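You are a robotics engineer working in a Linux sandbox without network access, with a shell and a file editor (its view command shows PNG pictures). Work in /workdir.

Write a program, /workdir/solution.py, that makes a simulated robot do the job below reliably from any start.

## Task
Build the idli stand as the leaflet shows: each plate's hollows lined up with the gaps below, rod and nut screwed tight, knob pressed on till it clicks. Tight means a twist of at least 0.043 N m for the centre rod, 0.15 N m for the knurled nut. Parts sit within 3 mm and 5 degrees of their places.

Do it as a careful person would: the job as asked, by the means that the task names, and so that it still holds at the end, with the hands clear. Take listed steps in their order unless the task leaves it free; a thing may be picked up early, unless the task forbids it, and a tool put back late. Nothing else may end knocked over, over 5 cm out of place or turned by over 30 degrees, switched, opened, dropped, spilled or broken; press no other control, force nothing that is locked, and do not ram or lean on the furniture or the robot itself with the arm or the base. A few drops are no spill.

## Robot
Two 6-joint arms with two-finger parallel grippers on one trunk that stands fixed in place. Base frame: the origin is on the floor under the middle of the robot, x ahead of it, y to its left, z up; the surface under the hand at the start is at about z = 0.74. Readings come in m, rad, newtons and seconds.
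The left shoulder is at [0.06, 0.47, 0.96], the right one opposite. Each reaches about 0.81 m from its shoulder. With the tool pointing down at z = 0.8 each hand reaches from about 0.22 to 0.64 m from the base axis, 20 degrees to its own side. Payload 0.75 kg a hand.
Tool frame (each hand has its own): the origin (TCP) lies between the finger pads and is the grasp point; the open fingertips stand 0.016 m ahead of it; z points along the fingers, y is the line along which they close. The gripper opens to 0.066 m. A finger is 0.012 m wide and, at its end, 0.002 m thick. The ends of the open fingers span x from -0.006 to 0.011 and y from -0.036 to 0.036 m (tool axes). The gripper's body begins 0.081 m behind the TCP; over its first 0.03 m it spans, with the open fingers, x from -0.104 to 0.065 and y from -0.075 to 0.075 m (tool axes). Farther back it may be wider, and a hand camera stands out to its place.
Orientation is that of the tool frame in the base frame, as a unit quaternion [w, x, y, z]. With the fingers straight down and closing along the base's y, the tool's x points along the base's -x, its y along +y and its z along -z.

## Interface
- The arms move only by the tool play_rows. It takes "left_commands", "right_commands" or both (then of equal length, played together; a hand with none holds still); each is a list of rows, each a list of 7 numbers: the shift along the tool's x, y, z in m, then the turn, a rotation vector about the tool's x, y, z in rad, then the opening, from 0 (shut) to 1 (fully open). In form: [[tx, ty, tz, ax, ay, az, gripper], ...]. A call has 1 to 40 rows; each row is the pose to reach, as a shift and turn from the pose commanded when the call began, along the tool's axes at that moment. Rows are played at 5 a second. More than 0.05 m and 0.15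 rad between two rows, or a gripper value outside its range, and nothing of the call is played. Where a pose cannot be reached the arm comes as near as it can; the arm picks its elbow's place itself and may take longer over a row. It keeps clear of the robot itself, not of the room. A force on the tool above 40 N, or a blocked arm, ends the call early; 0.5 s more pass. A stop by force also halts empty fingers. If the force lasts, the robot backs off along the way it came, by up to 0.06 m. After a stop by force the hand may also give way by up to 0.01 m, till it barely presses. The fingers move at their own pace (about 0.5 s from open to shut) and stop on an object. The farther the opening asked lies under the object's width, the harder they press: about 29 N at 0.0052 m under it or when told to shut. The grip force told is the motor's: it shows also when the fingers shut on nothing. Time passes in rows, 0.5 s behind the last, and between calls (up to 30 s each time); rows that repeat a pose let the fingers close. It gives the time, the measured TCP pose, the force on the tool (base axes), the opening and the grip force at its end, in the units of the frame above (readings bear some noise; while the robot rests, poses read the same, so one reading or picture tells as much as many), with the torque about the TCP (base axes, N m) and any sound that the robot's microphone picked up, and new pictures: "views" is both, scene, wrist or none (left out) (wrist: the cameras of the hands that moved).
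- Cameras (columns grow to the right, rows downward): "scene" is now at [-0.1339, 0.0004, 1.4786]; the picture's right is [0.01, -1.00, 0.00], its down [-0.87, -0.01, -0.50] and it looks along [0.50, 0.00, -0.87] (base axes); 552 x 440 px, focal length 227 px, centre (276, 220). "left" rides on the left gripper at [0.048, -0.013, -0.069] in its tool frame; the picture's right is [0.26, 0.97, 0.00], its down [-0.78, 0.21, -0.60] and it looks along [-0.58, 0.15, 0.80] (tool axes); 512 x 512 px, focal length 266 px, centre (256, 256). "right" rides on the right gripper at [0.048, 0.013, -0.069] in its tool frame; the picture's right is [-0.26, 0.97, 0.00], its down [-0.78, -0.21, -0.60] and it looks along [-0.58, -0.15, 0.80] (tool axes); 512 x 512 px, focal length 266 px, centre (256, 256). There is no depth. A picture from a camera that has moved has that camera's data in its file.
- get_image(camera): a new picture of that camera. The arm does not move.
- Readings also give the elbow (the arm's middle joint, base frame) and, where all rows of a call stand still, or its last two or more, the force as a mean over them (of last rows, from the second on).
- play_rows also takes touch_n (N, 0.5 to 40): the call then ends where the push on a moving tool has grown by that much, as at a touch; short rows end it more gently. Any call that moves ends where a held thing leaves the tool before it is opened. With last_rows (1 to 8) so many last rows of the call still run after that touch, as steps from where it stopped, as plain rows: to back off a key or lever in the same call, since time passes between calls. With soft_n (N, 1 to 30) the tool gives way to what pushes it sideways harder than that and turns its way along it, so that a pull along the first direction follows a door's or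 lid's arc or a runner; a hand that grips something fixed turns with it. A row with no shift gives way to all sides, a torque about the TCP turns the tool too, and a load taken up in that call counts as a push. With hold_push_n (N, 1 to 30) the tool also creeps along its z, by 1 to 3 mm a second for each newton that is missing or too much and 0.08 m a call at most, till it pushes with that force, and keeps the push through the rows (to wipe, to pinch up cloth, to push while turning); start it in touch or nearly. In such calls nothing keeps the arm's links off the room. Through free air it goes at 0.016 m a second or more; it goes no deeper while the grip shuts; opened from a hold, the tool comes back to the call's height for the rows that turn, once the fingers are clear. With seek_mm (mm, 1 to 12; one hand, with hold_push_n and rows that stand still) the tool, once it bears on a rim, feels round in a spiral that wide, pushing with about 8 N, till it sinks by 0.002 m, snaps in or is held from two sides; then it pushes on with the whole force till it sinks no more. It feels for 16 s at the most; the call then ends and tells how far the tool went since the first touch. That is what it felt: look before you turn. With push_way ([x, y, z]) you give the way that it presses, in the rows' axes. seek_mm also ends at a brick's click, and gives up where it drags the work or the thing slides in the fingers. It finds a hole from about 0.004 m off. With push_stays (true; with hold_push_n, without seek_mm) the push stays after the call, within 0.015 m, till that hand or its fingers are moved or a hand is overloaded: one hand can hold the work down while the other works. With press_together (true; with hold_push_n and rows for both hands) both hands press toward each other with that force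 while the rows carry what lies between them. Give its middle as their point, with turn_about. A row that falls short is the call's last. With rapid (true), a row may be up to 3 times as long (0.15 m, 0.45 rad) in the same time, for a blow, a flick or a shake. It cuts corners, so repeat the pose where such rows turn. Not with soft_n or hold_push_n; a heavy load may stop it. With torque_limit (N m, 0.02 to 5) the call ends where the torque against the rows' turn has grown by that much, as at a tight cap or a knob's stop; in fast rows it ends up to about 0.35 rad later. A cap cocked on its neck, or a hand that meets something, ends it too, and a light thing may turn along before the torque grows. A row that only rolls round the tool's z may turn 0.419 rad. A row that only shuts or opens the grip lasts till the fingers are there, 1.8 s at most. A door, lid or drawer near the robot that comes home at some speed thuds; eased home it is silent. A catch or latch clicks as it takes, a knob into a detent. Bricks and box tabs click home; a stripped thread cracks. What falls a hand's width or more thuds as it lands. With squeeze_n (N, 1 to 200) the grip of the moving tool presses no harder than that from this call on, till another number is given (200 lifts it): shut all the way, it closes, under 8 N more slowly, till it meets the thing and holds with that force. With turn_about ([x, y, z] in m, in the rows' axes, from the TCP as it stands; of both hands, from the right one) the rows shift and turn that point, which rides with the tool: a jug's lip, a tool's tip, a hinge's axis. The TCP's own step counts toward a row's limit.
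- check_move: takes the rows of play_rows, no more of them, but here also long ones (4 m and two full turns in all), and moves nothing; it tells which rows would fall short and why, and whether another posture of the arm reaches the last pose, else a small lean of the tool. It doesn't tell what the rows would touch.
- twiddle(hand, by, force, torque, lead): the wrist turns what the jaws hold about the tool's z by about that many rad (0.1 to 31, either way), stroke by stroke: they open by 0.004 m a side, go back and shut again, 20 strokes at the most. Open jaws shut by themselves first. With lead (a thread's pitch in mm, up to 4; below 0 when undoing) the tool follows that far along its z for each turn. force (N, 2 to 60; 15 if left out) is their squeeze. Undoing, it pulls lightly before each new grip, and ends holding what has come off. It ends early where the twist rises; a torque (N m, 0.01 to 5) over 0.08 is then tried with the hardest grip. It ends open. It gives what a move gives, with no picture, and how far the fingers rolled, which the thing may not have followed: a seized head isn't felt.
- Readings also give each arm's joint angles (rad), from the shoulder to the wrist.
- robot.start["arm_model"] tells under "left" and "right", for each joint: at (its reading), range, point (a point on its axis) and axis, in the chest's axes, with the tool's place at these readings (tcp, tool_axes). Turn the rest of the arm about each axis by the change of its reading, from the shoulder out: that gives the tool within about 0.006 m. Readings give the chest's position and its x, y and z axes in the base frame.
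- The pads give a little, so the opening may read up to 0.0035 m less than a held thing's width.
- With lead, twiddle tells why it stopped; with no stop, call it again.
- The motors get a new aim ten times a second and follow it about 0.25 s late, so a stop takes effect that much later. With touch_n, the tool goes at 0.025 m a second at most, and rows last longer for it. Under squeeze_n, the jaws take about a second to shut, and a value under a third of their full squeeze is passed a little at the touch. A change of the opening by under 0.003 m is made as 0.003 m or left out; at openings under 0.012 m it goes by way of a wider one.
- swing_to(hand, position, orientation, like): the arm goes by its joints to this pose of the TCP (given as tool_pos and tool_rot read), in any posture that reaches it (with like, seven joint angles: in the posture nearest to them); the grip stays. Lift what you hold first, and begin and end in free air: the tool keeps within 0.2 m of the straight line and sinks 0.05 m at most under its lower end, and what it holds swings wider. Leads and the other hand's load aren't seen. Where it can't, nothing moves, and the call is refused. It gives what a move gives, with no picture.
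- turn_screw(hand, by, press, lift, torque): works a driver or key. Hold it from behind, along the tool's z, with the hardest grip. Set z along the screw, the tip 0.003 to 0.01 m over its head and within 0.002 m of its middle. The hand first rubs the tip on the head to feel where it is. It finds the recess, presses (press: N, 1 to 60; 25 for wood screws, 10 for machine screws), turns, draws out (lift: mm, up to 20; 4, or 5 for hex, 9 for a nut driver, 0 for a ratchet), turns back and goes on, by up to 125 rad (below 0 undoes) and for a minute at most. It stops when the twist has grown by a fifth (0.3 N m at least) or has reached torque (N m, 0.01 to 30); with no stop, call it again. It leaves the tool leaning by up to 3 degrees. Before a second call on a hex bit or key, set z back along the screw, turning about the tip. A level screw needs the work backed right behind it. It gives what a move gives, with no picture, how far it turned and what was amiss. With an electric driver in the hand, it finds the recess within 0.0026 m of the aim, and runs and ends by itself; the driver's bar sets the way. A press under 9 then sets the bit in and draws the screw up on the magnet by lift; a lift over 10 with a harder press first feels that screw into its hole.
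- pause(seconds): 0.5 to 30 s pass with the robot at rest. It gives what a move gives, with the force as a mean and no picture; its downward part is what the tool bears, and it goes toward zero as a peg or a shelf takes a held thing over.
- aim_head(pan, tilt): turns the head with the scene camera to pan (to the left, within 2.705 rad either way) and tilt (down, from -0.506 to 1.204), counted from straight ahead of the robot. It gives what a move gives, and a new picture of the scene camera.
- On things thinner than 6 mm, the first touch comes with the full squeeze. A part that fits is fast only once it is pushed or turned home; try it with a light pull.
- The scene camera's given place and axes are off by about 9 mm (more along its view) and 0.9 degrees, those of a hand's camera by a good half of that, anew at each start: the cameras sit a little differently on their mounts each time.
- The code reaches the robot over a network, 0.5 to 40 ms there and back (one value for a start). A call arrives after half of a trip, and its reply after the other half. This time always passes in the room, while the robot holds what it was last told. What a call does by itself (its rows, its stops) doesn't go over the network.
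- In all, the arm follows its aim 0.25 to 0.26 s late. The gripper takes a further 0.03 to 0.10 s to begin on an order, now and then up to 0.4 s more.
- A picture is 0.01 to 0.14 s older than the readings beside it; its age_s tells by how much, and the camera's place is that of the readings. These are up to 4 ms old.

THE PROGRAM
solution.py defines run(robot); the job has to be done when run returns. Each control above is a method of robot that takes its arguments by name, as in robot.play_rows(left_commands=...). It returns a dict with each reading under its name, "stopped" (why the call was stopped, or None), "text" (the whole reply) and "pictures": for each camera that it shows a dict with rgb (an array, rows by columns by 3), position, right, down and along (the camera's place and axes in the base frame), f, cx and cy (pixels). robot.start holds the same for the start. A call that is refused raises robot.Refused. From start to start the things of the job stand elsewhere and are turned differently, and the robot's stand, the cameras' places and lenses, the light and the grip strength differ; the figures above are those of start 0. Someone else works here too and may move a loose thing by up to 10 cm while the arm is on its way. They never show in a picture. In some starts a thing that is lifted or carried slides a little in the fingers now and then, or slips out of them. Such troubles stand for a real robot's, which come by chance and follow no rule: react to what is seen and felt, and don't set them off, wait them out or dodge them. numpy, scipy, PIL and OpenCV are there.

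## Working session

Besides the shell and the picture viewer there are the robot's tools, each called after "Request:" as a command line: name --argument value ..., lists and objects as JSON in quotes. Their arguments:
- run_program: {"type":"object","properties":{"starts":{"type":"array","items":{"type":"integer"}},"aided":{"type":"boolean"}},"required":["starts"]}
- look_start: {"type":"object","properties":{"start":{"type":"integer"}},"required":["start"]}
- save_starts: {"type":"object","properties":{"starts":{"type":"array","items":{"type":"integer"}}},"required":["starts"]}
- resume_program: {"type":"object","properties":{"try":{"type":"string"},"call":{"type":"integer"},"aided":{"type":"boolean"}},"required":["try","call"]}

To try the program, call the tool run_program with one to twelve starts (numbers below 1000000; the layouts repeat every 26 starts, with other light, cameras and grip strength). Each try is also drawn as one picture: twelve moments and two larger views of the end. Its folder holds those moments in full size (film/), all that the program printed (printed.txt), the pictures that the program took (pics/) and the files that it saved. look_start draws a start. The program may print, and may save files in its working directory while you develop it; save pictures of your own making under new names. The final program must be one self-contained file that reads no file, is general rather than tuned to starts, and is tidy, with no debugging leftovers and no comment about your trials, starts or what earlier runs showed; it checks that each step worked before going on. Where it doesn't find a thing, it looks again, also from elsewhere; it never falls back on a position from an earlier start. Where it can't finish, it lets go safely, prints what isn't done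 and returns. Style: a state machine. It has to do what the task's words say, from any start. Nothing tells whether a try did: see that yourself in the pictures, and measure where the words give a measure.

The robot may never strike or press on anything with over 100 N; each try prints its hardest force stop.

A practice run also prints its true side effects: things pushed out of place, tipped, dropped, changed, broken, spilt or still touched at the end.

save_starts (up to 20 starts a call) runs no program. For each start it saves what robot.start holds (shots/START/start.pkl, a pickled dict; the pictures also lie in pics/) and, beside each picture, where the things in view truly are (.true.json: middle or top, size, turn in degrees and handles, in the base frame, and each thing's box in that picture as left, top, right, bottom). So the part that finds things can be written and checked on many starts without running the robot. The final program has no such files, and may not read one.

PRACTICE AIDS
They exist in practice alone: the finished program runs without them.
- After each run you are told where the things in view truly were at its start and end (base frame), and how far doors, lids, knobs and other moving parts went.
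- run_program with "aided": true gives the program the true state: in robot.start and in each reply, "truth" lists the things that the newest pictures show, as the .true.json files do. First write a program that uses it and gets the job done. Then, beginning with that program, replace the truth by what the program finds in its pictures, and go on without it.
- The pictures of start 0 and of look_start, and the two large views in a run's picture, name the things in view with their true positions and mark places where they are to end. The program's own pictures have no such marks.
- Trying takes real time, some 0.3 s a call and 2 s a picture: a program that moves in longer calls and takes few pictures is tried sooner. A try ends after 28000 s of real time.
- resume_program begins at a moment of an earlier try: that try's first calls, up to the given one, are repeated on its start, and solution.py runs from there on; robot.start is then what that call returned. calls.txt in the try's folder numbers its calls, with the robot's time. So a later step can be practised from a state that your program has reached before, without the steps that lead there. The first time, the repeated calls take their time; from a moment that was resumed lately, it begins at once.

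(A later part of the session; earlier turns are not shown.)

```bash
cd /workdir && cat src/20_arm.py src/40_route.py; cat exp/log.py; cat ed.py mkres.py lg.sh
```

```text
# -------------------------------------------------------------------- arms

FULL_OPENING = 0.066
JOINT_STIFFNESS = np.array([43, 265, 227, 10.4, 37, 10.4])     # N m per rad
PLATFORM_FRONT, PLATFORM_TOP = 0.192, 0.840  # of the robot's own base, with the margin that it keeps
GRIP = np.array([0.0035, 0.0, 0.011])        # the spot between the fingertips that holds things
FINGER_BODY = ((0.003, 0.002, 0.011, 0.005), (0.001, 0.004, -0.002, 0.009),
               (-0.003, 0.009, -0.022, 0.017), (-0.006, 0.016, -0.05, 0.027))
HAND_BODY = np.array([[x, y, -0.098, 0.022] for x in (-0.02, 0.007) for y in (-0.058, -0.029, 0, 0.029, 0.058)]
                     + [[-0.088, y, -0.113, 0.023] for y in (-0.008, 0.008)]
                     + [[-0.062, 0, -0.134, 0.025], [0, 0, -0.125, 0.042], [0, 0, -0.16, 0.042], [0, 0, -HAND, 0.045]])


class Trouble(Exception):
    """A step did not go as planned."""


class Arm:
    """One arm, moved in true poses: it makes up for joint offsets, sag and friction."""

    def __init__(self, robot, side):
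        self.robot, self.side = robot, side
        self.offsets = np.zeros(6)           # true joint angles less the readings
        self.base_error = np.zeros(6)        # the shoulder's shift and turn, base frame
        self.mount_error = np.zeros(6)       # the camera's shift and turn, tool frame
        self.opening = FULL_OPENING
        self.trim = np.zeros((2, 6))         # learnt corrections to both edges of the friction band
        self.way = np.zeros(6)               # the edge that each joint is on, from -1 to 1
        self.heard = ""                      # the sounds since this was last cleared
        self.drift = 0                       # calls since the command was last known exactly
        self.note(robot.start)
        self.aim = self.q.copy()
        self.command = forward(side, self.q)
        camera = robot.start["pictures"][side]
        pos, rot = self.command
        self.mount = rot.T @ (camera["position"] - pos), camera_axes(camera) @ rot
        self.body = np.vstack([[0.051, self.mount[0][1], -0.082, 0.02], HAND_BODY])
        self.gains = np.ones(3)              # these undo the camera's colour cast

    def note(self, reply):
        """Take in the readings of a reply."""
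        side = self.side
        self.reply = reply
        q = np.delete(np.array(reply[side + "_joint angles"]), 2)
        pos, rot = forward(side, q)
        w, x, y, z = reply[side + "_tool_rot"]
        turn = vector_of(Rotation.from_quat([x, y, z, w]).as_matrix() @ rot.T)
        weight = np.r_[[1 / 0.1e-3] * 3, [1 / 0.8e-3] * 3, [1 / 0.8e-3] * 6]
        rows = np.vstack([jacobian(side, q), np.eye(6)]) * weight[:, None]
        miss = np.r_[reply[side + "_tool_pos"] - pos, turn, np.zeros(6)] * weight
        self.q = q + np.linalg.lstsq(rows, miss, rcond=None)[0]
        self.pos, self.rot = self.pose_at(self.q)
        self.gap = reply[side + "_finger_gap"]
        shoulder = jacobian(side, self.q)[:, 1]
        force = reply.get(side + "_mean force", reply[side + "_wrist_force"])
        self.push = shoulder @ np.r_[force, reply[side + "_ft_torque"]] / shoulder[2]
        self.strain = np.linalg.norm(force)
        self.heard += str(reply.get("heard", ""))
        return reply

    def links_at(self, q):
        """At these readings: the true places of the elbow, the wrist and the tool, and the tool's rotation."""
        pos, rot, points, _ = chain(self.side, q + self.offsets)
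        tilt, shoulder = rot_of(self.base_error[3:]), SHOULDER[self.side]
        return (np.array([points[2], points[4], pos]) - shoulder) @ tilt.T + shoulder + self.base_error[:3], tilt @ rot

    def pose_at(self, q):
        places, rot = self.links_at(q)
        return places[2], rot

    def joints_for(self, pos, rot):
        """The readings at which the tool truly has this pose; None if out of reach."""
        tilt, shoulder = rot_of(self.base_error[3:]), SHOULDER[self.side]
        q = inverse(self.side, (pos - shoulder - self.base_error[:3]) @ tilt + shoulder, tilt.T @ rot)
        if q is None:
            return None
        q = q - self.offsets
        return q if np.all(q > JOINT_MIN) and np.all(q < JOINT_MAX) and self.platform_room(q, pos) > 0 else None

    def platform_room(self, q, pos):
        """How far the hand, with the tool at about pos and as the robot reckons it, keeps off the robot's base."""
        if pos[0] > PLATFORM_FRONT + 0.27 or pos[2] > PLATFORM_TOP + 0.12:
            return 1.0
        pos, rot = forward(self.side, q)
        beyond = np.maximum(pos + self.body[:, :3] @ rot.T - [PLATFORM_FRONT, np.inf, PLATFORM_TOP], 0)
        return float((np.linalg.norm(beyond, axis=1) - self.body[:, 3]).min())

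    def point(self, local):
        """Where a point that rides with the tool is now."""
        return self.pos + self.rot @ local

    def sync(self):
        """Make the command a known one again, where the arm stands."""
        sag, _ = joint_slack(self.side, self.q)
        q = self.q - sag
        pos, rot = forward(self.side, q)
        x, y, z, w = Rotation.from_matrix(rot).as_quat()
        with contextlib.suppress(self.robot.Refused):
            self.note(self.robot.swing_to(hand=self.side, position=pos.tolist(), orientation=[w, x, y, z],
                                          like=np.insert(q, 2, 0).tolist()))
            self.command, self.drift = (pos, rot), 0
        self.aim, self.way[:], self.trim[:] = self.q.copy(), 0, 0

    def send(self, poses, **options):
        """Play commanded poses as rows, split where they are too long."""
        steps = [self.command]
        for pos, rot in poses:
            p0, r0 = steps[-1]
            shift, turn = np.linalg.norm(pos - p0), vector_of(r0.T @ rot)
            most = 0.41 if shift + flat(turn) < 1e-6 else 0.14
            count = int(max(shift / 0.047, np.linalg.norm(turn) / most)) + 1
            steps += [(p0 + (pos - p0) * t, r0 @ rot_of(turn * t)) for t in np.arange(1, count) / count] + [(pos, rot)]
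        for first in range(1, len(steps), 40):
            pos, rot = self.command
            rows = [[*(rot.T @ (p - pos)).tolist(), *vector_of(rot.T @ r).tolist(),
                     float(np.clip(self.opening / FULL_OPENING, 0, 1))] for p, r in steps[first:first + 40]]
            reply = self.note(self.robot.play_rows(**{self.side + "_commands": rows}, **options))
            self.command, self.drift = steps[first:first + 40][-1], self.drift + 1
            if reply["stopped"]:
                self.command = forward(self.side, self.q)
                self.sync()
                if "torque grew" in reply["text"]:
                    break
                raise Trouble("the %s arm was stopped: %s" % (self.side, reply["stopped"]))
        return reply

    def command_for(self, q, force=0.0):
        """The command under which the arm has these readings and presses down with this force."""
        sag, band = joint_slack(self.side, q)
        trim = (self.trim[0] * (1 - self.way) + self.trim[1] * (1 + self.way)) / 2
        lean = jacobian(self.side, q + self.offsets)[2] * -force / JOINT_STIFFNESS
        return forward(self.side, q - sag + band * self.way + trim + lean)

    def follow(self, path, hold=1, force=0.0, **options):
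        """Go through these joint readings, one a row."""
        poses = []
        for q in path:
            self.way = np.clip(self.way + (q - self.aim) / 0.6e-3, -1, 1)
            self.aim = q
            poses.append(self.command_for(q, force))
        return self.send(poses + poses[-1:] * hold, **options)

    def learn(self, gain=0.7):
        """After a move through free air: correct the band's edges by what the joints fell short."""
        if np.abs(self.aim - self.q).max() > 0.15:
            self.sync()
            raise Trouble("the %s arm fell short" % self.side)
        miss = gain * np.clip(self.aim - self.q, -0.015, 0.015)
        self.trim[0] += miss * (self.way < -0.99)
        self.trim[1] += miss * (self.way > 0.99)
        self.aim = self.q.copy()

    def joint_path(self, start, goal, step=0.028):
        """Rows of a move that is straight in the joints."""
        poses = [forward(self.side, start + (goal - start) * t) for t in np.linspace(0, 1, 9)]
        shift = max(np.linalg.norm(a[0] - b[0]) for a, b in zip(poses, poses[1:]))
        turn = max(np.linalg.norm(vector_of(a[1].T @ b[1])) for a, b in zip(poses, poses[1:]))
        count = int(8 * max(shift / step, turn / (3.4 * step), np.abs(goal - start).max() / (40 * step))) + 1
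        return [start + (goal - start) * (k + 1) / count for k in range(count)]

    def line_path(self, start, pos, rot, step=0.02):
        """Rows of a straight move of the tool; None if it leaves the reach."""
        p0, r0 = self.pose_at(start)
        turn = vector_of(r0.T @ rot)
        count = int(max(np.linalg.norm(pos - p0) / step, np.linalg.norm(turn) / (4 * step))) + 1
        path = [start]
        for t in np.arange(1, count + 1) / count:
            q = self.joints_for(p0 + (pos - p0) * t, r0 @ rot_of(turn * t))
                return None
            path.append(q)
        return path[1:]

    def line(self, pos, rot, step=0.02, hold=1, free=True, **options):
        path = self.line_path(self.aim, pos, rot, step)
        if path is None:
            raise Trouble("a straight move is out of reach")
        reply = self.follow(path, hold, **options)
        if free:
            self.learn()
        return reply

    def settle(self, pos, rot, within=(0.6 * MM, 0.6 * MM, 1.0 * MM), point=np.zeros(3), tries=8):
        """Bring the tool, and this point of it above all, onto a pose by small steps that spare reversals.

        It gives up where it meets more force than the joints' friction would show.
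        """
        within, pos = np.asarray(within), pos + rot @ point
        for _ in range(tries):
            miss = pos - self.point(point)
            if np.all(np.abs(miss) < within) or self.push > 9 or self.strain > 22:
                break
            weight = np.r_[2 / within, [1 / (0.5 * DEG)] * 3]
            rows = jacobian(self.side, self.q + self.offsets, point) * weight[:, None]
            wanted = np.r_[miss, vector_of(rot @ self.rot.T)] * weight
            ease = np.full(6, 10e-3)
            band = joint_slack(self.side, self.q)[1]
            for _ in range(3):
                step = np.linalg.lstsq(np.vstack([rows, np.diag(1 / ease)]), np.r_[wanted, np.zeros(6)], rcond=None)[0]
                ease = np.where(step * self.way < 0, np.minimum(ease, 2e-5 / band), ease)
            moving = np.abs(step) > 0.5e-3
            turned = moving & (np.sign(step) != self.way)
            self.way = np.where(moving, np.sign(step), self.way)
            self.trim[(self.way > 0).astype(int), range(6)] -= 0.1 * band * self.way * turned
            self.aim = self.q + step * moving
            self.follow([self.aim])
            self.learn()
        return pos - self.point(point)

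    def grip(self, opening, rows=3, **options):
        self.opening = opening
        return self.send([self.command] * rows, **options)

    def bear_down(self, force, q):
        """Stay at these readings and press down on what the tool holds or touches."""
        sag, band = joint_slack(self.side, q)
        lean = jacobian(self.side, q + self.offsets)[:3].T @ (-force * UP) / JOINT_STIFFNESS
        lean[1] += band[1] * (force > 0)
        self.way[:], self.aim = 0, q.copy()
        return self.send([forward(self.side, q - sag + self.trim.mean(0) * [0, 1, 1, 0, 0, 0] + lean)] * 2)

    @property
    def rolled(self):
        """How far the wrist is rolled; more screws in."""
        return self.q[5] * JOINT_SIGN[self.side][5]

    def roll(self, angle, step=0.4, **options):
        pos, rot = self.command
        count = int(abs(angle) / step) + 1
        reply = self.send([(pos, rot @ rot_z(angle * (k + 1) / count)) for k in range(count)], **options)
        self.aim = np.r_[self.aim[:5], self.q[5]]
        return reply

    def camera_at(self, q):
        pos, rot = self.pose_at(q)
        place, axes = self.camera_in_tool()
        return pos + rot @ place, axes @ rot.T

    def camera_in_tool(self):
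        return self.mount[0] + self.mount_error[:3], rot_of(self.mount_error[3:]) @ self.mount[1]

    def look(self):
        """Hold still and take a picture."""
        picture = self.send([self.command], views="wrist")["pictures"][self.side]
        view = View(picture, *self.camera_at(self.q))
        view.arm, view.q = self, self.q.copy()
        view.hidden = finger_mask(view, self.gap)
        return view


# ------------------------------------------------------------------ routes

VIEW_RAY = unit(np.array([0.0, -0.45, 1.0]))  # where in the picture the fingers hide least


def arm_spheres(arm, q, opening, load=None):
    """Spheres that fill the fingers, from their tips, the hand, what it holds and the forearm."""
    (elbow, wrist, pos), rot = arm.links_at(q)
    fingers = [[x, sign * (opening / 2 + y), z, r] for x, y, z, r in FINGER_BODY for sign in (-1, 1)]
    local = np.vstack([fingers, arm.body] + ([] if load is None else [load]))
    forearm = [[*(wrist + (elbow - wrist) * t), 0.045] for t in np.linspace(0, 1, 7)]
    return np.vstack([np.c_[pos + local[:, :3] @ rot.T, local[:, 3]], forearm])


def raised(arm, q, z):
    """The same posture with the tool lifted to z, drawn in as far as reach demands."""
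    pos, rot = arm.pose_at(q)
    inward = unit(at_height(SHOULDER[arm.side] - pos, 0))
    for back in np.arange(0, 0.2, 0.015):
        lifted = arm.joints_for(at_height(pos, max(z, pos[2])) + inward * back, rot)
        if lifted is not None and np.abs(lifted - q)[3:].max() < 1.5:
            return lifted
    lifted = q.copy()
    lifted[1] -= max(z - pos[2], 0) / flat(pos - SHOULDER[arm.side])
    return lifted


def route(arm, world, goal, load=None):
    """Rows that take the arm to these joints clear of everything; None if there are none."""
    columns = world.columns()

    def room(q):
        if q is not arm.aim and arm.platform_room(q, forward(arm.side, q)[0]) < 0:
            return -1.0
        return world.room(arm_spheres(arm, q, max(arm.opening, arm.gap), load), columns)

    def leg(start, end):
        if np.abs(end - start).max() < 1e-3:
            return []
        return arm.line_path(start, *arm.pose_at(end), step=0.028) or arm.joint_path(start, end)

    def way_out(q, z):
        """From q up to the height z: at once, or else after a first step up or back."""
        pos, rot = arm.pose_at(q)
        least = min(room(q) - 3 * MM, 0.012)
        for step in (None, 0.05 * UP, -0.03 * rot[:, 2], -0.06 * rot[:, 2]):
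            drawn = q if step is None else arm.joints_for(pos + step, rot)
            if drawn is not None:
                rows = leg(q, drawn) + leg(drawn, raised(arm, drawn, z))
                if all(room(row) > least for row in rows):
                    return [q] + rows
        return None

    for z in (0.0, 0.85, 0.9, 0.96, 1.02, 1.08, 1.14, 1.2):
        rise, sink = way_out(arm.aim, z), way_out(goal, z)
        if rise and sink:
            across = arm.joint_path(rise[-1], sink[-1])
            wanted = 0.025 if z or len(across) > 3 else min(room(arm.aim) - 3 * MM, room(goal) - 3 * MM, 0.025)
            if all(room(q) > wanted for q in across[:-1]):
                return rise[1:] + across + sink[-2::-1]
    return None


def travel(arm, world, goal, load=None):
    if arm.drift > 12:
        arm.sync()
    path = route(arm, world, goal, load)
    if path is None:
        raise Trouble("no clear way for the %s arm" % arm.side)
    arm.trim[:] = 0
    arm.follow(path)
    arm.learn()


def viewpoints(arm, world, target, distance, lowest=35 * DEG):
    """Clear postures that look at the target, each with the direction of its view."""
    place, axes = arm.camera_in_tool()
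    outward, columns, found = bearing(target - SHOULDER[arm.side]), world.columns(), []
    for yaw in outward + np.arange(-1.5, 1.51, 0.25):
        for tilt in (-0.15, 0.05, 0.25, 0.45, 0.65):
            rot = tool_rot(yaw, tilt)
            ray = rot @ (VIEW_RAY @ axes)
            q = arm.joints_for(target - ray * distance - rot @ place, rot)
            if (q is not None and -ray[2] > np.sin(lowest)
                    and world.room(arm_spheres(arm, q, FULL_OPENING), columns) > 0.02):
                found.append((q, ray))
    return found


# ---- dev harness
import resource,pickle,io,base64,traceback,sys,time
np.set_printoptions(precision=1,suppress=True,linewidth=190)
FORCES=[]; CALLS=[0]; NPIC=[0]; LOGV=[]; CKPT={}; JOB=[None]; G=globals(); LOGF=open('log.txt','w',buffering=1)
_print=print
def say(*a,out=False):
    t=' '.join(str(x) for x in a); LOGF.write(t+'\n')
    if out: _print(t)
def print(*a):
    j=JOB[0]; say(f"  !! c{CALLS[0]} b{len(j.world.built) if j.world else 0}",*a,out=True)
class Wrap:
    def __init__(s,r): s.r=r; s.start=r.start; s.Refused=r.Refused; s.last=r.start
    def __getattr__(s,n):
        f=getattr(s.r,n)
        def g(**k):
            if CALLS[0]>1400: say('CALL CAP',out=True); raise Halt
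            CALLS[0]+=1; r=f(**k); s.last=r if 'clock' in r else s.last
            if 'clock' in r: FORCES.append((CALLS[0],n,[h for h in SIDES if h+'_commands' in k],r['stopped'],{h:np.r_[np.delete(r[h+'_joint angles'],2),r[h+'_wrist_force'],r[h+'_ft_torque'],r[h+'_tool_pos']] for h in SIDES}))
            x=' / '.join(l for l in r['text'].splitlines() if not l.startswith(('left','right','chest','head','clock','stops so')))
            if x or r['stopped']: say('      >>',x[:300])
            return r
        return g
class Pk(pickle.Pickler):
    def persistent_id(s,o):
        if isinstance(o,Wrap): return 'robot'
        if isinstance(o,Kind): return o.name.upper()
        if isinstance(o,type) and G.get(o.__name__) is o: return o.__name__
        if isinstance(o,dict) and 'clock' in o: return 'reply'
        if isinstance(o,View): return 'none'
def freeze(o):
    b=io.BytesIO(); Pk(b).dump(o); return b.getvalue()
def thaw(b,robot):
    u=pickle.Unpickler(io.BytesIO(b)); u.persistent_load=lambda n:{'robot':robot,'reply':robot and robot.start,'none':None}[n] if n.islower() else G[n]; return u.load()
def dsc(p):
    t=angle_between(p.axis,UP)/DEG
    return f"{p.kind.name} {p.pos/MM} y{p.yaw/DEG:.0f}"+(f" t{t:.0f}@{bearing(p.axis)/DEG:.0f}" if t>.5 else '')+f" m{p.match:.2f}"
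def pitch_of(h): return np.arctan2(-h.rot[0,2],-h.rot[2,2])
def after(owner,name,f):
    get,put=(G.get,G.__setitem__) if owner is None else (lambda n:getattr(owner,n),lambda n,v:setattr(owner,n,v))
    try: old=get(name)
    except AttributeError: return
    if old is None: return
    def new(*a,**k):
        r=old(*a,**k); f(r,*a,**k); return r
    put(name,new)
def tru(r,near=None):
    for t in r.get('truth') or []:
        if near is None or flat(np.array(t['centre'])-near)<.04 and 'board' not in t['name']: say('        T',t['name'][-6:],(np.array(t['centre'])/MM).round().astype(int),t['yaw'],t['tilt'],t['foot_top_z'])
def _look(v,a):
    j=JOB[0]; LOGV.append(dict(n=NPIC[0],side=a.side,q=v.q,f=v.f,gap=a.gap,state=j.state_name,job=freeze(j),truth=a.reply.get('truth'),call=CALLS[0])); say('    pic',NPIC[0],a.side[0]); NPIC[0]+=1
after(Arm,'look',_look)
def ft(a): return f"F{np.array(a.reply.get(a.side+'_mean force',a.reply[a.side+'_wrist_force']))} Tz{a.reply[a.side+'_ft_torque'][2]:.2f} gap{a.gap/MM:.1f} fg{a.reply[a.side+'_finger_force']}"
STEPS=[]
after(Arm,'line',lambda r,a,pos,rot,**k:k.get('free',True) or STEPS.append('%.0f:%.0f/%.0f'%(a.pos[2]/MM,(a.pos[2]-pos[2])/MM,a.push)))
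after(None,'lower',lambda r,a,pos,rot,*x,**k:(say('    lower z%.1f'%(pos[2]/MM),r,(a.pos-pos)/MM,*STEPS),STEPS.clear()))
after(None,'seen_hold',lambda r,h,v:say('    hold',r.pos/MM,'by',(r.pos-h.pos)/MM,vector_of(r.rot@h.rot.T)/DEG,'m%.2f'%r.match,err(carried(r,v.arm.pos,v.arm.rot),v.arm.reply)))
after(Arm,'settle',lambda r,a,pos,rot,**k:say('    settle',r/MM,'%.1fdeg push %.0f F %.0f'%(np.linalg.norm(vector_of(rot@a.rot.T))/DEG,a.push,a.strain)))
after(None,'tug',lambda r,a,k:say('    tug z%.1f push %.0f'%(a.pos[2]/MM,a.push)))
after(Arm,'grip',lambda r,a,o,**k:say('    grip %.0f z%.1f'%(o/MM,a.pos[2]/MM),ft(a)))
after(None,'swivel',lambda r,a,c,s,**k:say('    swivel %.2f %.2f'%(s,r),a.pos/MM,ft(a)))
after(Arm,'roll',lambda r,a,o,*x,**k:o>0 and say('    roll %.2f -> %.2f'%(o,a.rolled),a.pos/MM,ft(a)))
after(None,'travel',lambda r,a,w,q,*k:say('    travel miss',(a.pos-a.pose_at(q)[0])/MM) if np.linalg.norm(a.pos-a.pose_at(q)[0])>.005 else None)
def err(p,reply):
    T=[t for t in reply.get('truth') or [] if p.kind.name in t['name'] and not (p.kind is ROD and 'board' in t['name'])]
    if not T: return ''
    def c(t): return np.array(t['centre'])+(.0135*heading((t['yaw']+90)*DEG) if p.kind is FOOT else 0)
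    t=min(T,key=lambda t:np.linalg.norm((c(t)-p.pos+[0,0,.006*(p.kind is PLATE)])*[1,1,.5]))
    y=f" dy{wrap(p.yaw/DEG-t['yaw']-(90 if p.kind is PLATE else -90),120):.0f}" if p.kind.period else ''
    return f" ERR {((p.pos-c(t))/MM)[:2]}{y} tt{t['tilt']} z{t['foot_top_z']}"
after(Job,'sight',lambda r,j,p,v,*k:say('    saw',dsc(p),err(p,v[-1].arm.reply)))
after(Job,'see_stand',lambda r,j,a,*x,**k:(say('    stand',dsc(r),err(r,a.reply),'mis%.1f'%(j.misturn()/DEG)),VERBOSE and tru(a.reply,r.pos)))
after(Job,'choose',lambda r,j:j.plan and say('    plan',j.plan.arm.side,dsc(j.plan.part),'pitch %.2f cost %.1f'%(pitch_of(j.plan.hold),j.plan.cost),'' if j.plan.final else 'aside '+dsc(j.plan.goal)))
after(None,'calibrate',lambda r,*a:say('    calibrated',r[0]/MM,'%.2f'%r[1]))
after(Job,'survey',lambda r,j:[say('    found',dsc(p)) for p in j.world.loose])
VERBOSE=False; RESUME=None; STOP=lambda j,s:False
def dump(): pickle.dump(dict(views=LOGV,ckpt=CKPT,forces=FORCES),open('log.pkl','wb'))
class Halt(BaseException): pass
def hook(name):
    old=getattr(Job,name)
    def new(j):
        j.state_name=name; n=len(j.world.built) if j.world else 0
        CKPT[CALLS[0]]=CKPT.get(CALLS[0]) or (name,freeze(j)); say(f"{j.robot.last['clock']:.0f}s call {CALLS[0]} {name.upper()} built {n}")
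        if name=='choose': dump()
        if STOP(j,name): raise Halt
        return old(j)
    setattr(Job,name,new)
def run(robot):
    for s in State:
        if hasattr(Job,s.name.lower()) and s.name!='DONE': hook(s.name.lower())
    robot=Wrap(robot); t0=time.process_time()
    try:
        if RESUME:
            CALLS[0]=RESUME[0]; JOB[0]=j=thaw(base64.b64decode(RESUME[2]),robot)
            for a in j.arms: a.note(robot.start)
            G.get('PREP',lambda j:None)(j)
            j.run(State[RESUME[1].upper()])
        else: JOB[0]=j=Job(robot); j.state_name=''; j.run()
    except Halt: pass
    except Exception: say(traceback.format_exc()[-700:],out=True)
    say('END built',len(j.world.built) if j.world else 0,'calls',CALLS[0],'pics',NPIC[0],'clock %.0f cpu %.0f mem %d'%(robot.last['clock'],time.process_time()-t0,resource.getrusage(0).ru_maxrss//1024),out=True)
    dump()
def sub(p,*pairs):
    import glob
    p=glob.glob('/workdir/src/'+p+'*')[0] if p[0].isdigit() else '/workdir/'+p; s=open(p).read()
    for a,b in zip(pairs[::2],pairs[1::2]):
        assert s.count(a)==1,(a,s.count(a)); s=s.replace(a,b)
    open(p,'w').write(s)
def redo(p,name,new):
    """replace a def (or method) by name"""
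    import glob,re
    p=glob.glob('/workdir/src/'+p+'*')[0]; L=open(p).read().split('\n')
    k=[i for i,l in enumerate(L) if re.match(r'\s*def '+name+r'\(',l)]; assert len(k)==1,(name,k); k=k[0]; ind=len(L[k])-len(L[k].lstrip()); e=k+1
    while e<len(L) and (not L[e].strip() or len(L[e])-len(L[e].lstrip())>ind): e+=1
    while not L[e-1].strip(): e-=1
    L[k:e]=new.strip('\n').split('\n') if new else []; open(p,'w').write('\n'.join(L))
#!/usr/bin/env python3
# usage: mkres.py RUN CALL [state] -> exp/res.py
import sys,glob,pickle,base64
R=glob.glob('/workdir/runs/'+sys.argv[1]+'/log.pkl')[0]; C=pickle.load(open(R,'rb'))['ckpt']; c=int(sys.argv[2]); n,b=C[c]
open('/workdir/exp/res.py','w').write('RESUME=%r\n'%((c,sys.argv[3] if len(sys.argv)>3 else n,base64.b64encode(b).decode()),)); print(R,c,n)
#!/bin/bash
# lg.sh RUN FROMCALL TOCALL : log between two calls
awk -v a=$2 -v b=$3 '/^[0-9]+s call/{c=$3} c>=a&&c<=b' /workdir/runs/$1/log.txt | sed 's/  */ /g; s/\[ /[/g' | cut -c1-${4:-150}
```

```bash
cd /workdir && ./lg.sh 056_start75 100 175 | head -70; cat src/37_fit.py
```

```text
294s call 104 SET_DOWN built 0
 pic 33 r
 hold [3.9 0. 14.3] by [-0. 0. -0.2] [-0.2 -0.6 -1.2] m0.75 ERR [-0.9 6.3] dy1 tt0 z[0.794, 0.823]
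 settle [-0.7 0.1 -0.9] 0.4deg push 2 F 2
 lower z786.7 False [0.4 0.6 1.6] 806:-3/-7 791:-1/-1 789:1/3 788:2/5 788:4/8
 grip 38 z788.4 F[1.1 1.2 -0.7] Tz0.02 gap38.4 fg0.1
305s call 114 INSPECT built 1
 pic 34 r
 stand foot [368.6 -72. 773.9] y0 m0.91 ERR [-0.9 5.7] dy1 tt0 z[0.752, 0.78] mis0.0
309s call 117 CHOOSE built 1
 plan left rod [384.5 91.7 902. ] y0 m0.00 pitch 0.39 cost 1.2 
309s call 117 PICK built 1
 pic 35 l
 stand foot [368.8 -72.5 774. ] y0 m0.92 ERR [-0.7 5.3] dy1 tt0 z[0.752, 0.78] mis0.0
 pic 36 l
 saw rod [385.3 92.6 902. ] y0 m0.60 ERR [-4.7 5.6] tt0 z[0.752, 0.938]
 pic 37 l
 saw rod [385.3 92.5 902. ] y0 m0.60 ERR [-4.7 5.5] tt0 z[0.752, 0.938]
 settle [0.2 -0.8 -0.1] 0.3deg push 3 F 3
 settle [-0.4 -0.4 -0.9] 0.4deg push 4 F 4
 grip 0 z916.1 F[-0.9 0.8 3.9] Tz-0.03 gap6.8 fg32.9
 tug z935.0 push -6
345s call 130 PLANT_ROD built 1
 !! c130 b1 PLANT_ROD: a pose is out of reach
345s call 130 RECOVER built 1
346s call 131 PLANT_ROD built 1
 !! c131 b1 PLANT_ROD: a pose is out of reach
346s call 131 RECOVER built 1
347s call 132 PLANT_ROD built 1
 !! c132 b1 PLANT_ROD: a pose is out of reach
347s call 132 RECOVER built 1
347s call 132 PLANT_ROD built 1
 !! c132 b1 PLANT_ROD: a pose is out of reach
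347s call 132 RECOVER built 1
347s call 132 PLANT_ROD built 1
 !! c132 b1 PLANT_ROD: a pose is out of reach
347s call 132 RECOVER built 1
347s call 132 PLANT_ROD built 1
 !! c132 b1 PLANT_ROD: a pose is out of reach
347s call 132 RECOVER built 1
347s call 132 PLANT_ROD built 1
 !! c132 b1 PLANT_ROD: a pose is out of reach
347s call 132 RECOVER built 1
347s call 132 PLANT_ROD built 1
 !! c132 b1 PLANT_ROD: a pose is out of reach
347s call 132 FINISH built 1
 !! c132 b1 Not done: rod not put on, plate not put on, sleeve not put on, plate not put on, sleeve not put on, plate not put on, sleeve not put on, p
 lower z767.0 False [1.3 -1.8 158.1] 935:-1/-6 956:-1/2 949:-1/2 943:0/2 937:-0/2 931:0/2 926:0/3 925:5/6
 grip 23 z926.3 F[0.4 -0.8 -0.6] Tz-0.02 gap22.8 fg0.1
 >> heard: thud
END built 1 calls 144 pics 38 clock 365 cpu 104 mem 216
# ---------------------------------------------------- fitting parts to views

RANDOM = np.random.default_rng(0)
LEAST_MATCH = 0.1                            # a part that matches less is not there


def ramp(value, zero, one):
    return np.clip((value - zero) / (one - zero), 0, 1)


def layers(view, finish):
    """Three maps of a picture: how much it looks like this finish, its brightness, and where it is unhidden."""
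    if finish not in view.maps:
        colours = cv2.GaussianBlur(view.colours(), (0, 0), 0.7) / FELT_COLOUR[1]
        red, green, blue = np.moveaxis(colours, 2, 0)
        most = colours.max(2)
        grey = ramp((most - colours.min(2)) / (most + 0.1), 0.27, 0.12)
        likeness = {"steel": lambda: np.maximum(grey * ramp(most, 0.55, 1.0), view.rgb.min(2) > 240),
                    "dull steel": lambda: np.maximum(grey * ramp(most, 0.25, 0.45), view.rgb.min(2) > 240),
                    "black": lambda: np.maximum(grey * ramp(most, 2.0, 1.4), ramp(most, 0.55, 0.35)),
                    "brass": lambda: ramp((blue + 0.05) / (green + 0.05), 0.66, 0.52),
                    "wood": lambda: ramp((red - green) / (red + green + 0.1), -0.08, 0.08)
                    * ramp((blue + 0.05) / (green + 0.05), 0.5, 0.62) * (1 - grey)}[finish]()
        clear = np.zeros(most.shape)
        clear[2:-2, 2:-2] = ~view.hidden[2:-2, 2:-2]
        view.maps[finish] = np.dstack([likeness, colours.mean(2), clear]).astype(np.float32)
    return view.maps[finish]


def outline(kind, view, positions, rots):
    """A part's edges in a picture, for many poses: pixels, normals, visible lengths and steps in likeness.

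    Bare steel shows its own colour only where it mirrors what is above it.
    """
    edges = kind.edges
    points, first, second = edges[:, :3], edges[:, 3:6], edges[:, 6:9]
    crease, hole = edges[:, 10] > 0, edges[:, 11] > 0
    eye = np.einsum("pji,pj->pi", rots, view.pos - positions)
    sight = unit(eye[:, None] - points)
    facing = [(sight * normal).sum(2) for normal in (first, second)]
    seen = [facing[0] > 0.03, (facing[1] > 0.03) & ~hole]
    shows = np.where(crease, seen[0] | seen[1], seen[0] ^ seen[1])
    slim = np.where(hole, facing[0], np.where(seen[0] & seen[1], np.minimum(*facing), 1))
    if kind in (NUT, KNOB):
        reach = -points[:, 2] / np.where(np.abs(sight[..., 2]) > 1e-6, sight[..., 2], 1e-6)
        shows &= (reach < 0) | (flat(points + sight * reach[..., None]) > kind.radius - 0.5 * MM)
    if "steel" in kind.finish:
        up = view.up @ rots
        rise = np.einsum("pni,pi->pn", sight, up)
        seen = [s * ramp(2 * f * (up @ n.T) - rise, -0.1, 0.2) for s, f, n in zip(seen, facing, (first, second))]
    across = np.cross(unit(np.cross(first, second)), sight)
    to_camera = view.axes @ rots
    local = (points - eye[:, None]) @ to_camera.transpose(0, 2, 1)
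    level = local[..., :2] / np.maximum(local[..., 2:], 1e-3)
    turned = across @ to_camera.transpose(0, 2, 1)
    normals = unit(turned[..., :2] - level * turned[..., 2:])
    lengths = shows * ramp(slim, 0.1, 0.3) * edges[:, 9] * np.linalg.norm(across, axis=2)
    pixels = view.centre + view.f * level
    if view.board is not None:
        lengths *= 1 - (positions[:, 2:] + rots[:, 2] @ points.T < BOARD_Z - 1 * MM) * sample(view.board, pixels)
    return pixels, normals, lengths, seen[0] * 1.0 - seen[1]


def scores(kind, views, positions, rots, reach):
    """For many poses, the length of edge that the pictures bear out, and the most that they could."""
    gained, possible = np.zeros(len(positions)), np.zeros(len(positions))
    for view, first in itertools.product(views, range(0, len(positions), 150)):
        batch = slice(first, first + 150)
        pixels, normals, lengths, steps = outline(kind, view, positions[batch], rots[batch])
        gap = normals * max(1.2, reach * view.f / np.linalg.norm(positions[0] - view.pos))
        inner, outer = (sample(layers(view, kind.finish), pixels + sign * gap) for sign in (-1, 1))
        lengths = lengths * inner[..., 2] * outer[..., 2]
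        contrast = np.abs(inner[..., 1] - outer[..., 1]) / (inner[..., 1] + outer[..., 1] + 0.2)
        worth = steps * (inner[..., 0] - outer[..., 0]) - view.toll * np.abs(steps) + 0.6 * contrast / (contrast + 0.1) - 0.2
        gained[batch] += (lengths * worth).sum(1)
        possible[batch] += (lengths * (0.75 * np.abs(steps) + 0.3)).sum(1)
    return gained, possible


def moved(positions, rots, changes):
    """Poses after shifts, tips about the base's x and y, and turns about their own axes."""
    tips, turns = (Rotation.from_rotvec(changes[:, 3:] * which).as_matrix() for which in ([1, 1, 0], [0, 0, 1]))
    return positions + changes[:, :3], tips @ rots @ turns


def search(guesses, views, spread, count=400):
    """The best pose within about this spread of one of the guesses."""
    kind, spread = guesses[0].kind, np.asarray(spread, float)
    positions, rots = np.array([g.pos for g in guesses]), np.array([g.rot for g in guesses])
    picks = np.arange(count) % len(guesses)
    changes = RANDOM.uniform(-1, 1, (count, 6)) * spread * (np.arange(count) >= len(guesses))[:, None]
    step = np.minimum(spread / 2, [2.5 * MM] * 3 + [0.2, 0.2, 0.06])
    for reach, keep in zip(np.array([2.2, 1.8, 1.5, 1.2, 1.0, 0.8, 0.6, 0.5]) * MM, (24, 16, 12, 10, 8, 6, 4, 1)):
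        positions, rots = moved(positions[picks], rots[picks], changes)
        best = np.argsort(-scores(kind, views, positions, rots, reach)[0])[:keep]
        picks = np.tile(best, 120 // keep)
        changes = RANDOM.normal(size=(len(picks), 6)) * step * (reach / (2.2 * MM)) ** 1.3
        changes[:keep] = 0
    return rated(Part(kind, positions[best[0]], rots[best[0]]), views)


def rated(part, views):
    (gained, _), (roughly, possible) = (scores(part.kind, views, part.pos[None], part.rot[None], reach * MM) for reach in (0.6, 1))
    part.score, part.match = gained[0], roughly[0] / max(possible[0], 40.0)
    return part


def polish(part, views, doubt, prior=None):
    """Fit the part's edges to a fraction of a pixel; doubt says how far it may leave the prior pose."""
    kind, prior, doubt = part.kind, prior or part, np.maximum(doubt, 1e-6)
    tip = np.cross(prior.axis, part.axis)
    change = np.r_[part.pos - prior.pos, tip[:2], vector_of((rot_of(tip) @ prior.rot).T @ part.rot)[2]]
    change = change * (doubt > 1e-6)
    nudges = np.vstack([np.zeros(6), np.eye(6) * 1e-5])
    for reach in (2.0, 1.5, 1.0):
        rows, misses, weights = [], [], []
        for view in views:
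            pixels, normals, lengths, steps = outline(kind, view, *moved(prior.pos, prior.rot, change + nudges))
            image = layers(view, kind.finish)
            inner, outer = (sample(image, pixels[0] + sign * 2 * normals[0]) for sign in (-1, 1))
            way = normals[0] * np.where(outer[:, 1] > inner[:, 1], 1, -1)[:, None]
            offsets, slopes = rising_edges(image[..., 1].copy(), pixels[0], way, reach)
            strength = np.clip(slopes / (inner[:, 1] + outer[:, 1] + 0.2) / 0.05, 0, 1)
            rows.append(((pixels[1:] - pixels[0]) * way).sum(2).T / 1e-5)
            misses.append(offsets)
            weights.append(np.minimum(lengths[0], 1) * inner[:, 2] * outer[:, 2] * strength ** 2
                           * (0.3 + 0.7 * np.abs(steps[0])))
        rows, misses, weights, step = np.vstack(rows), np.concatenate(misses), np.concatenate(weights), np.zeros(6)
        for _ in range(4):
            weighted = rows.T * weights / (1 + ((misses - rows @ step) / (0.4 * reach)) ** 2)
            step = np.linalg.solve(weighted @ rows + np.diag(doubt ** -2), weighted @ misses - change / doubt ** 2)
        change = change + step
    positions, rots = moved(prior.pos, prior.rot, change[None])
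    return rated(Part(kind, positions[0], rots[0]), views)
```

```bash
cd /workdir && grep -n -B14 -A12 "no way to place" runs/056_start44/log.txt | sed 's/  */ /g' | cut -c1-170; cat src/15_view.py; cat lv.py; cat exp/e1.py
```

```text
367- pic 75 l
368- stand plate [328. 48.6 908.9] y57 m0.79 ERR [ 4. -1.4] dy1 tt0 z[0.891, 0.915] mis-0.1
369-1228s call 616 CHOOSE built 11
370- plan left sleeve [268.7 300.7 747.4] y0 m0.00 pitch -0.26 cost 6.2 
371-1228s call 616 PICK built 11
372- pic 76 l
373- saw sleeve [267.1 300.8 747.4] y-0 m0.78 ERR [ 2.1 -1.2] tt0 z[0.74, 0.755]
374- pic 77 l
375- saw sleeve [267.1 300.6 747.3] y0 m0.68 ERR [ 2.1 -1.4] tt0 z[0.74, 0.755]
376- settle [-1. 0.2 -0.3] 0.3deg push 4 F 4
377- settle [0.2 0.3 0.1] 0.2deg push 2 F 2
378- grip 0 z758.7 F[-0.8 1.2 3.2] Tz0.08 gap14.9 fg26.7
379- tug z778.6 push -7
380-1259s call 627 THREAD built 11
381: !! c627 b11 THREAD: there is no way to place the sleeve
382-1259s call 627 RECOVER built 11
383-1260s call 628 SET_DOWN built 11
384- pic 78 l
385- hold [-0.2 -0. 11.7] by [ 0. -0. 0.] [-0. -0.3 0. ] m0.86 ERR [ 2.1 -0.6] tt0 z[0.796, 0.811]
386- settle [-1.3 0. -1.6] 0.5deg push 3 F 3
387- lower z768.8 False [0.7 0. 1.9] 779:-0/-7 773:-1/-2 771:1/3 771:2/11
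388- grip 31 z770.6 F[ 5.1 -3.1 -1.1] Tz-0.02 gap30.9 fg0.0
389-1273s call 638 CHOOSE built 11
390- plan left sleeve [467.7 249.4 759.4] y-30 m0.00 pitch 0.78 cost 4.3 
391-1273s call 638 PICK built 11
392- travel miss [-0.2 -2.1 -6. ]
393- pic 79 l
# ---------------------------------------------------------------- pictures

def camera_axes(picture):
    u, _, v = np.linalg.svd([picture["right"], picture["down"], picture["along"]])
    return u @ v


def sample(image, pixels):
    """The image's values at these pixel positions."""
    pixels = np.asarray(pixels, np.float32) - 0.5
    grid = pixels.reshape(-1, pixels.shape[-2], 2)
    values = cv2.remap(image, grid[..., 0], grid[..., 1], cv2.INTER_LINEAR, borderMode=cv2.BORDER_REPLICATE)
    return values.reshape(pixels.shape[:-1] + image.shape[2:])


def rising_edges(image, pixels, normals, reach):
    """Along each normal, the offset and the slope of the steepest rise."""
    steps = np.arange(-reach - 1, reach + 1.01, 0.5)
    values = sample(image, pixels[:, None] + normals[:, None] * steps[:, None])
    slopes = values[:, 2:] - values[:, :-2]
    best = slopes[:, 1:-1].argmax(1) + 1
    before, peak, after = (slopes[np.arange(len(best)), best + k] for k in (-1, 0, 1))
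    fraction = np.clip((before - after) / (2 * (before - 2 * peak + after) - 1e-9), -1, 1)
    return steps[best + 1] + 0.5 * fraction, peak


class View:
    """A picture and the pose of its camera."""

    def __init__(self, picture, pos, axes):
        self.rgb = picture["rgb"]
        self.f, self.centre = picture["f"], np.array([picture["cx"], picture["cy"]])
        self.pos, self.axes, self.up = pos, axes, UP
        self.arm = self.q = None
        self.hidden = self.board = None      # the pixels that show the fingers, and the board's top
        self.maps = {}
        self.toll = 0.25                     # what an edge costs where the part doesn't stand out by its colour

    def project(self, points):
        local = (points - self.pos) @ self.axes.T
        return self.centre + self.f * local[..., :2] / np.maximum(local[..., 2:], 1e-3)

    def shows(self, points, margin=3):
        pixels = self.project(points)
        return np.all((pixels > margin) & (pixels < 2 * self.centre - margin), axis=-1)

    def colours(self):
        """The picture without its camera's colour cast."""
        return (self.rgb * self.arm.gains).astype(np.float32)

    def rays(self, pixels):
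        level = (np.asarray(pixels) - self.centre) / self.f
        return level @ self.axes[:2] + self.axes[2]

    def at_level(self, pixels, z):
        """Where the rays through these pixels meet the height z."""
        rays = self.rays(pixels)
        return self.pos + rays * (z - self.pos[2]) / np.minimum(rays[..., 2:], -1e-3)


exec(open('/workdir/dv.py').read())
import io,base64
_s=open('/workdir/exp/log.py').read(); G=globals()
exec(_s[_s.index('def thaw'):_s.index('def after')])
Job.unchecked=None
class Run:
    def __init__(s,run):
        s.R='/workdir/runs/'+run+'/'; s.D=pickle.load(open(s.R+'log.pkl','rb')); s.E=s.D['views']
        F=[f for f in sorted(glob.glob(s.R+'pics/*.png'),key=lambda f:int(f.split('/')[-1].split('_')[0])) if 'scene' not in f and '/000_' not in f]
        s.F=F[len(F)-len(s.E):]
    def job(s,call): return thaw(s.D['ckpt'][call][1],None)
    def __getitem__(s,n):
        e=s.E[n]; j=thaw(e['job'],None); a=j.arms[SIDES.index(e['side'])]; assert e['side'] in s.F[n]
        v=View(dict(rgb=cv2.imread(s.F[n])[...,::-1].copy(),f=e['f'],cx=256,cy=256),*a.camera_at(e['q']))
        v.arm,v.q,v.job,v.e,v.gap,v.tag=a,e['q'],j,e,e['gap'],str(n); v.hidden=finger_mask(v,e['gap']); v.tool=a.pose_at(v.q); return v
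    def tour(s,first=0):
        j=thaw(s.E[first+16]['job'],None); V=[s[n] for n in range(first,first+16)]
        for v in V: v.arm=j.arms[SIDES.index(v.arm.side)]; v.pos,v.axes=v.arm.camera_at(v.q); v.hidden=finger_mask(v)
        return V
def circ(p,r,z,n=24): return p.pos+(ring(n)*r*MM+UP*z*MM)@p.rot.T
STOP=lambda j,s: s in ('pick','survey')
```

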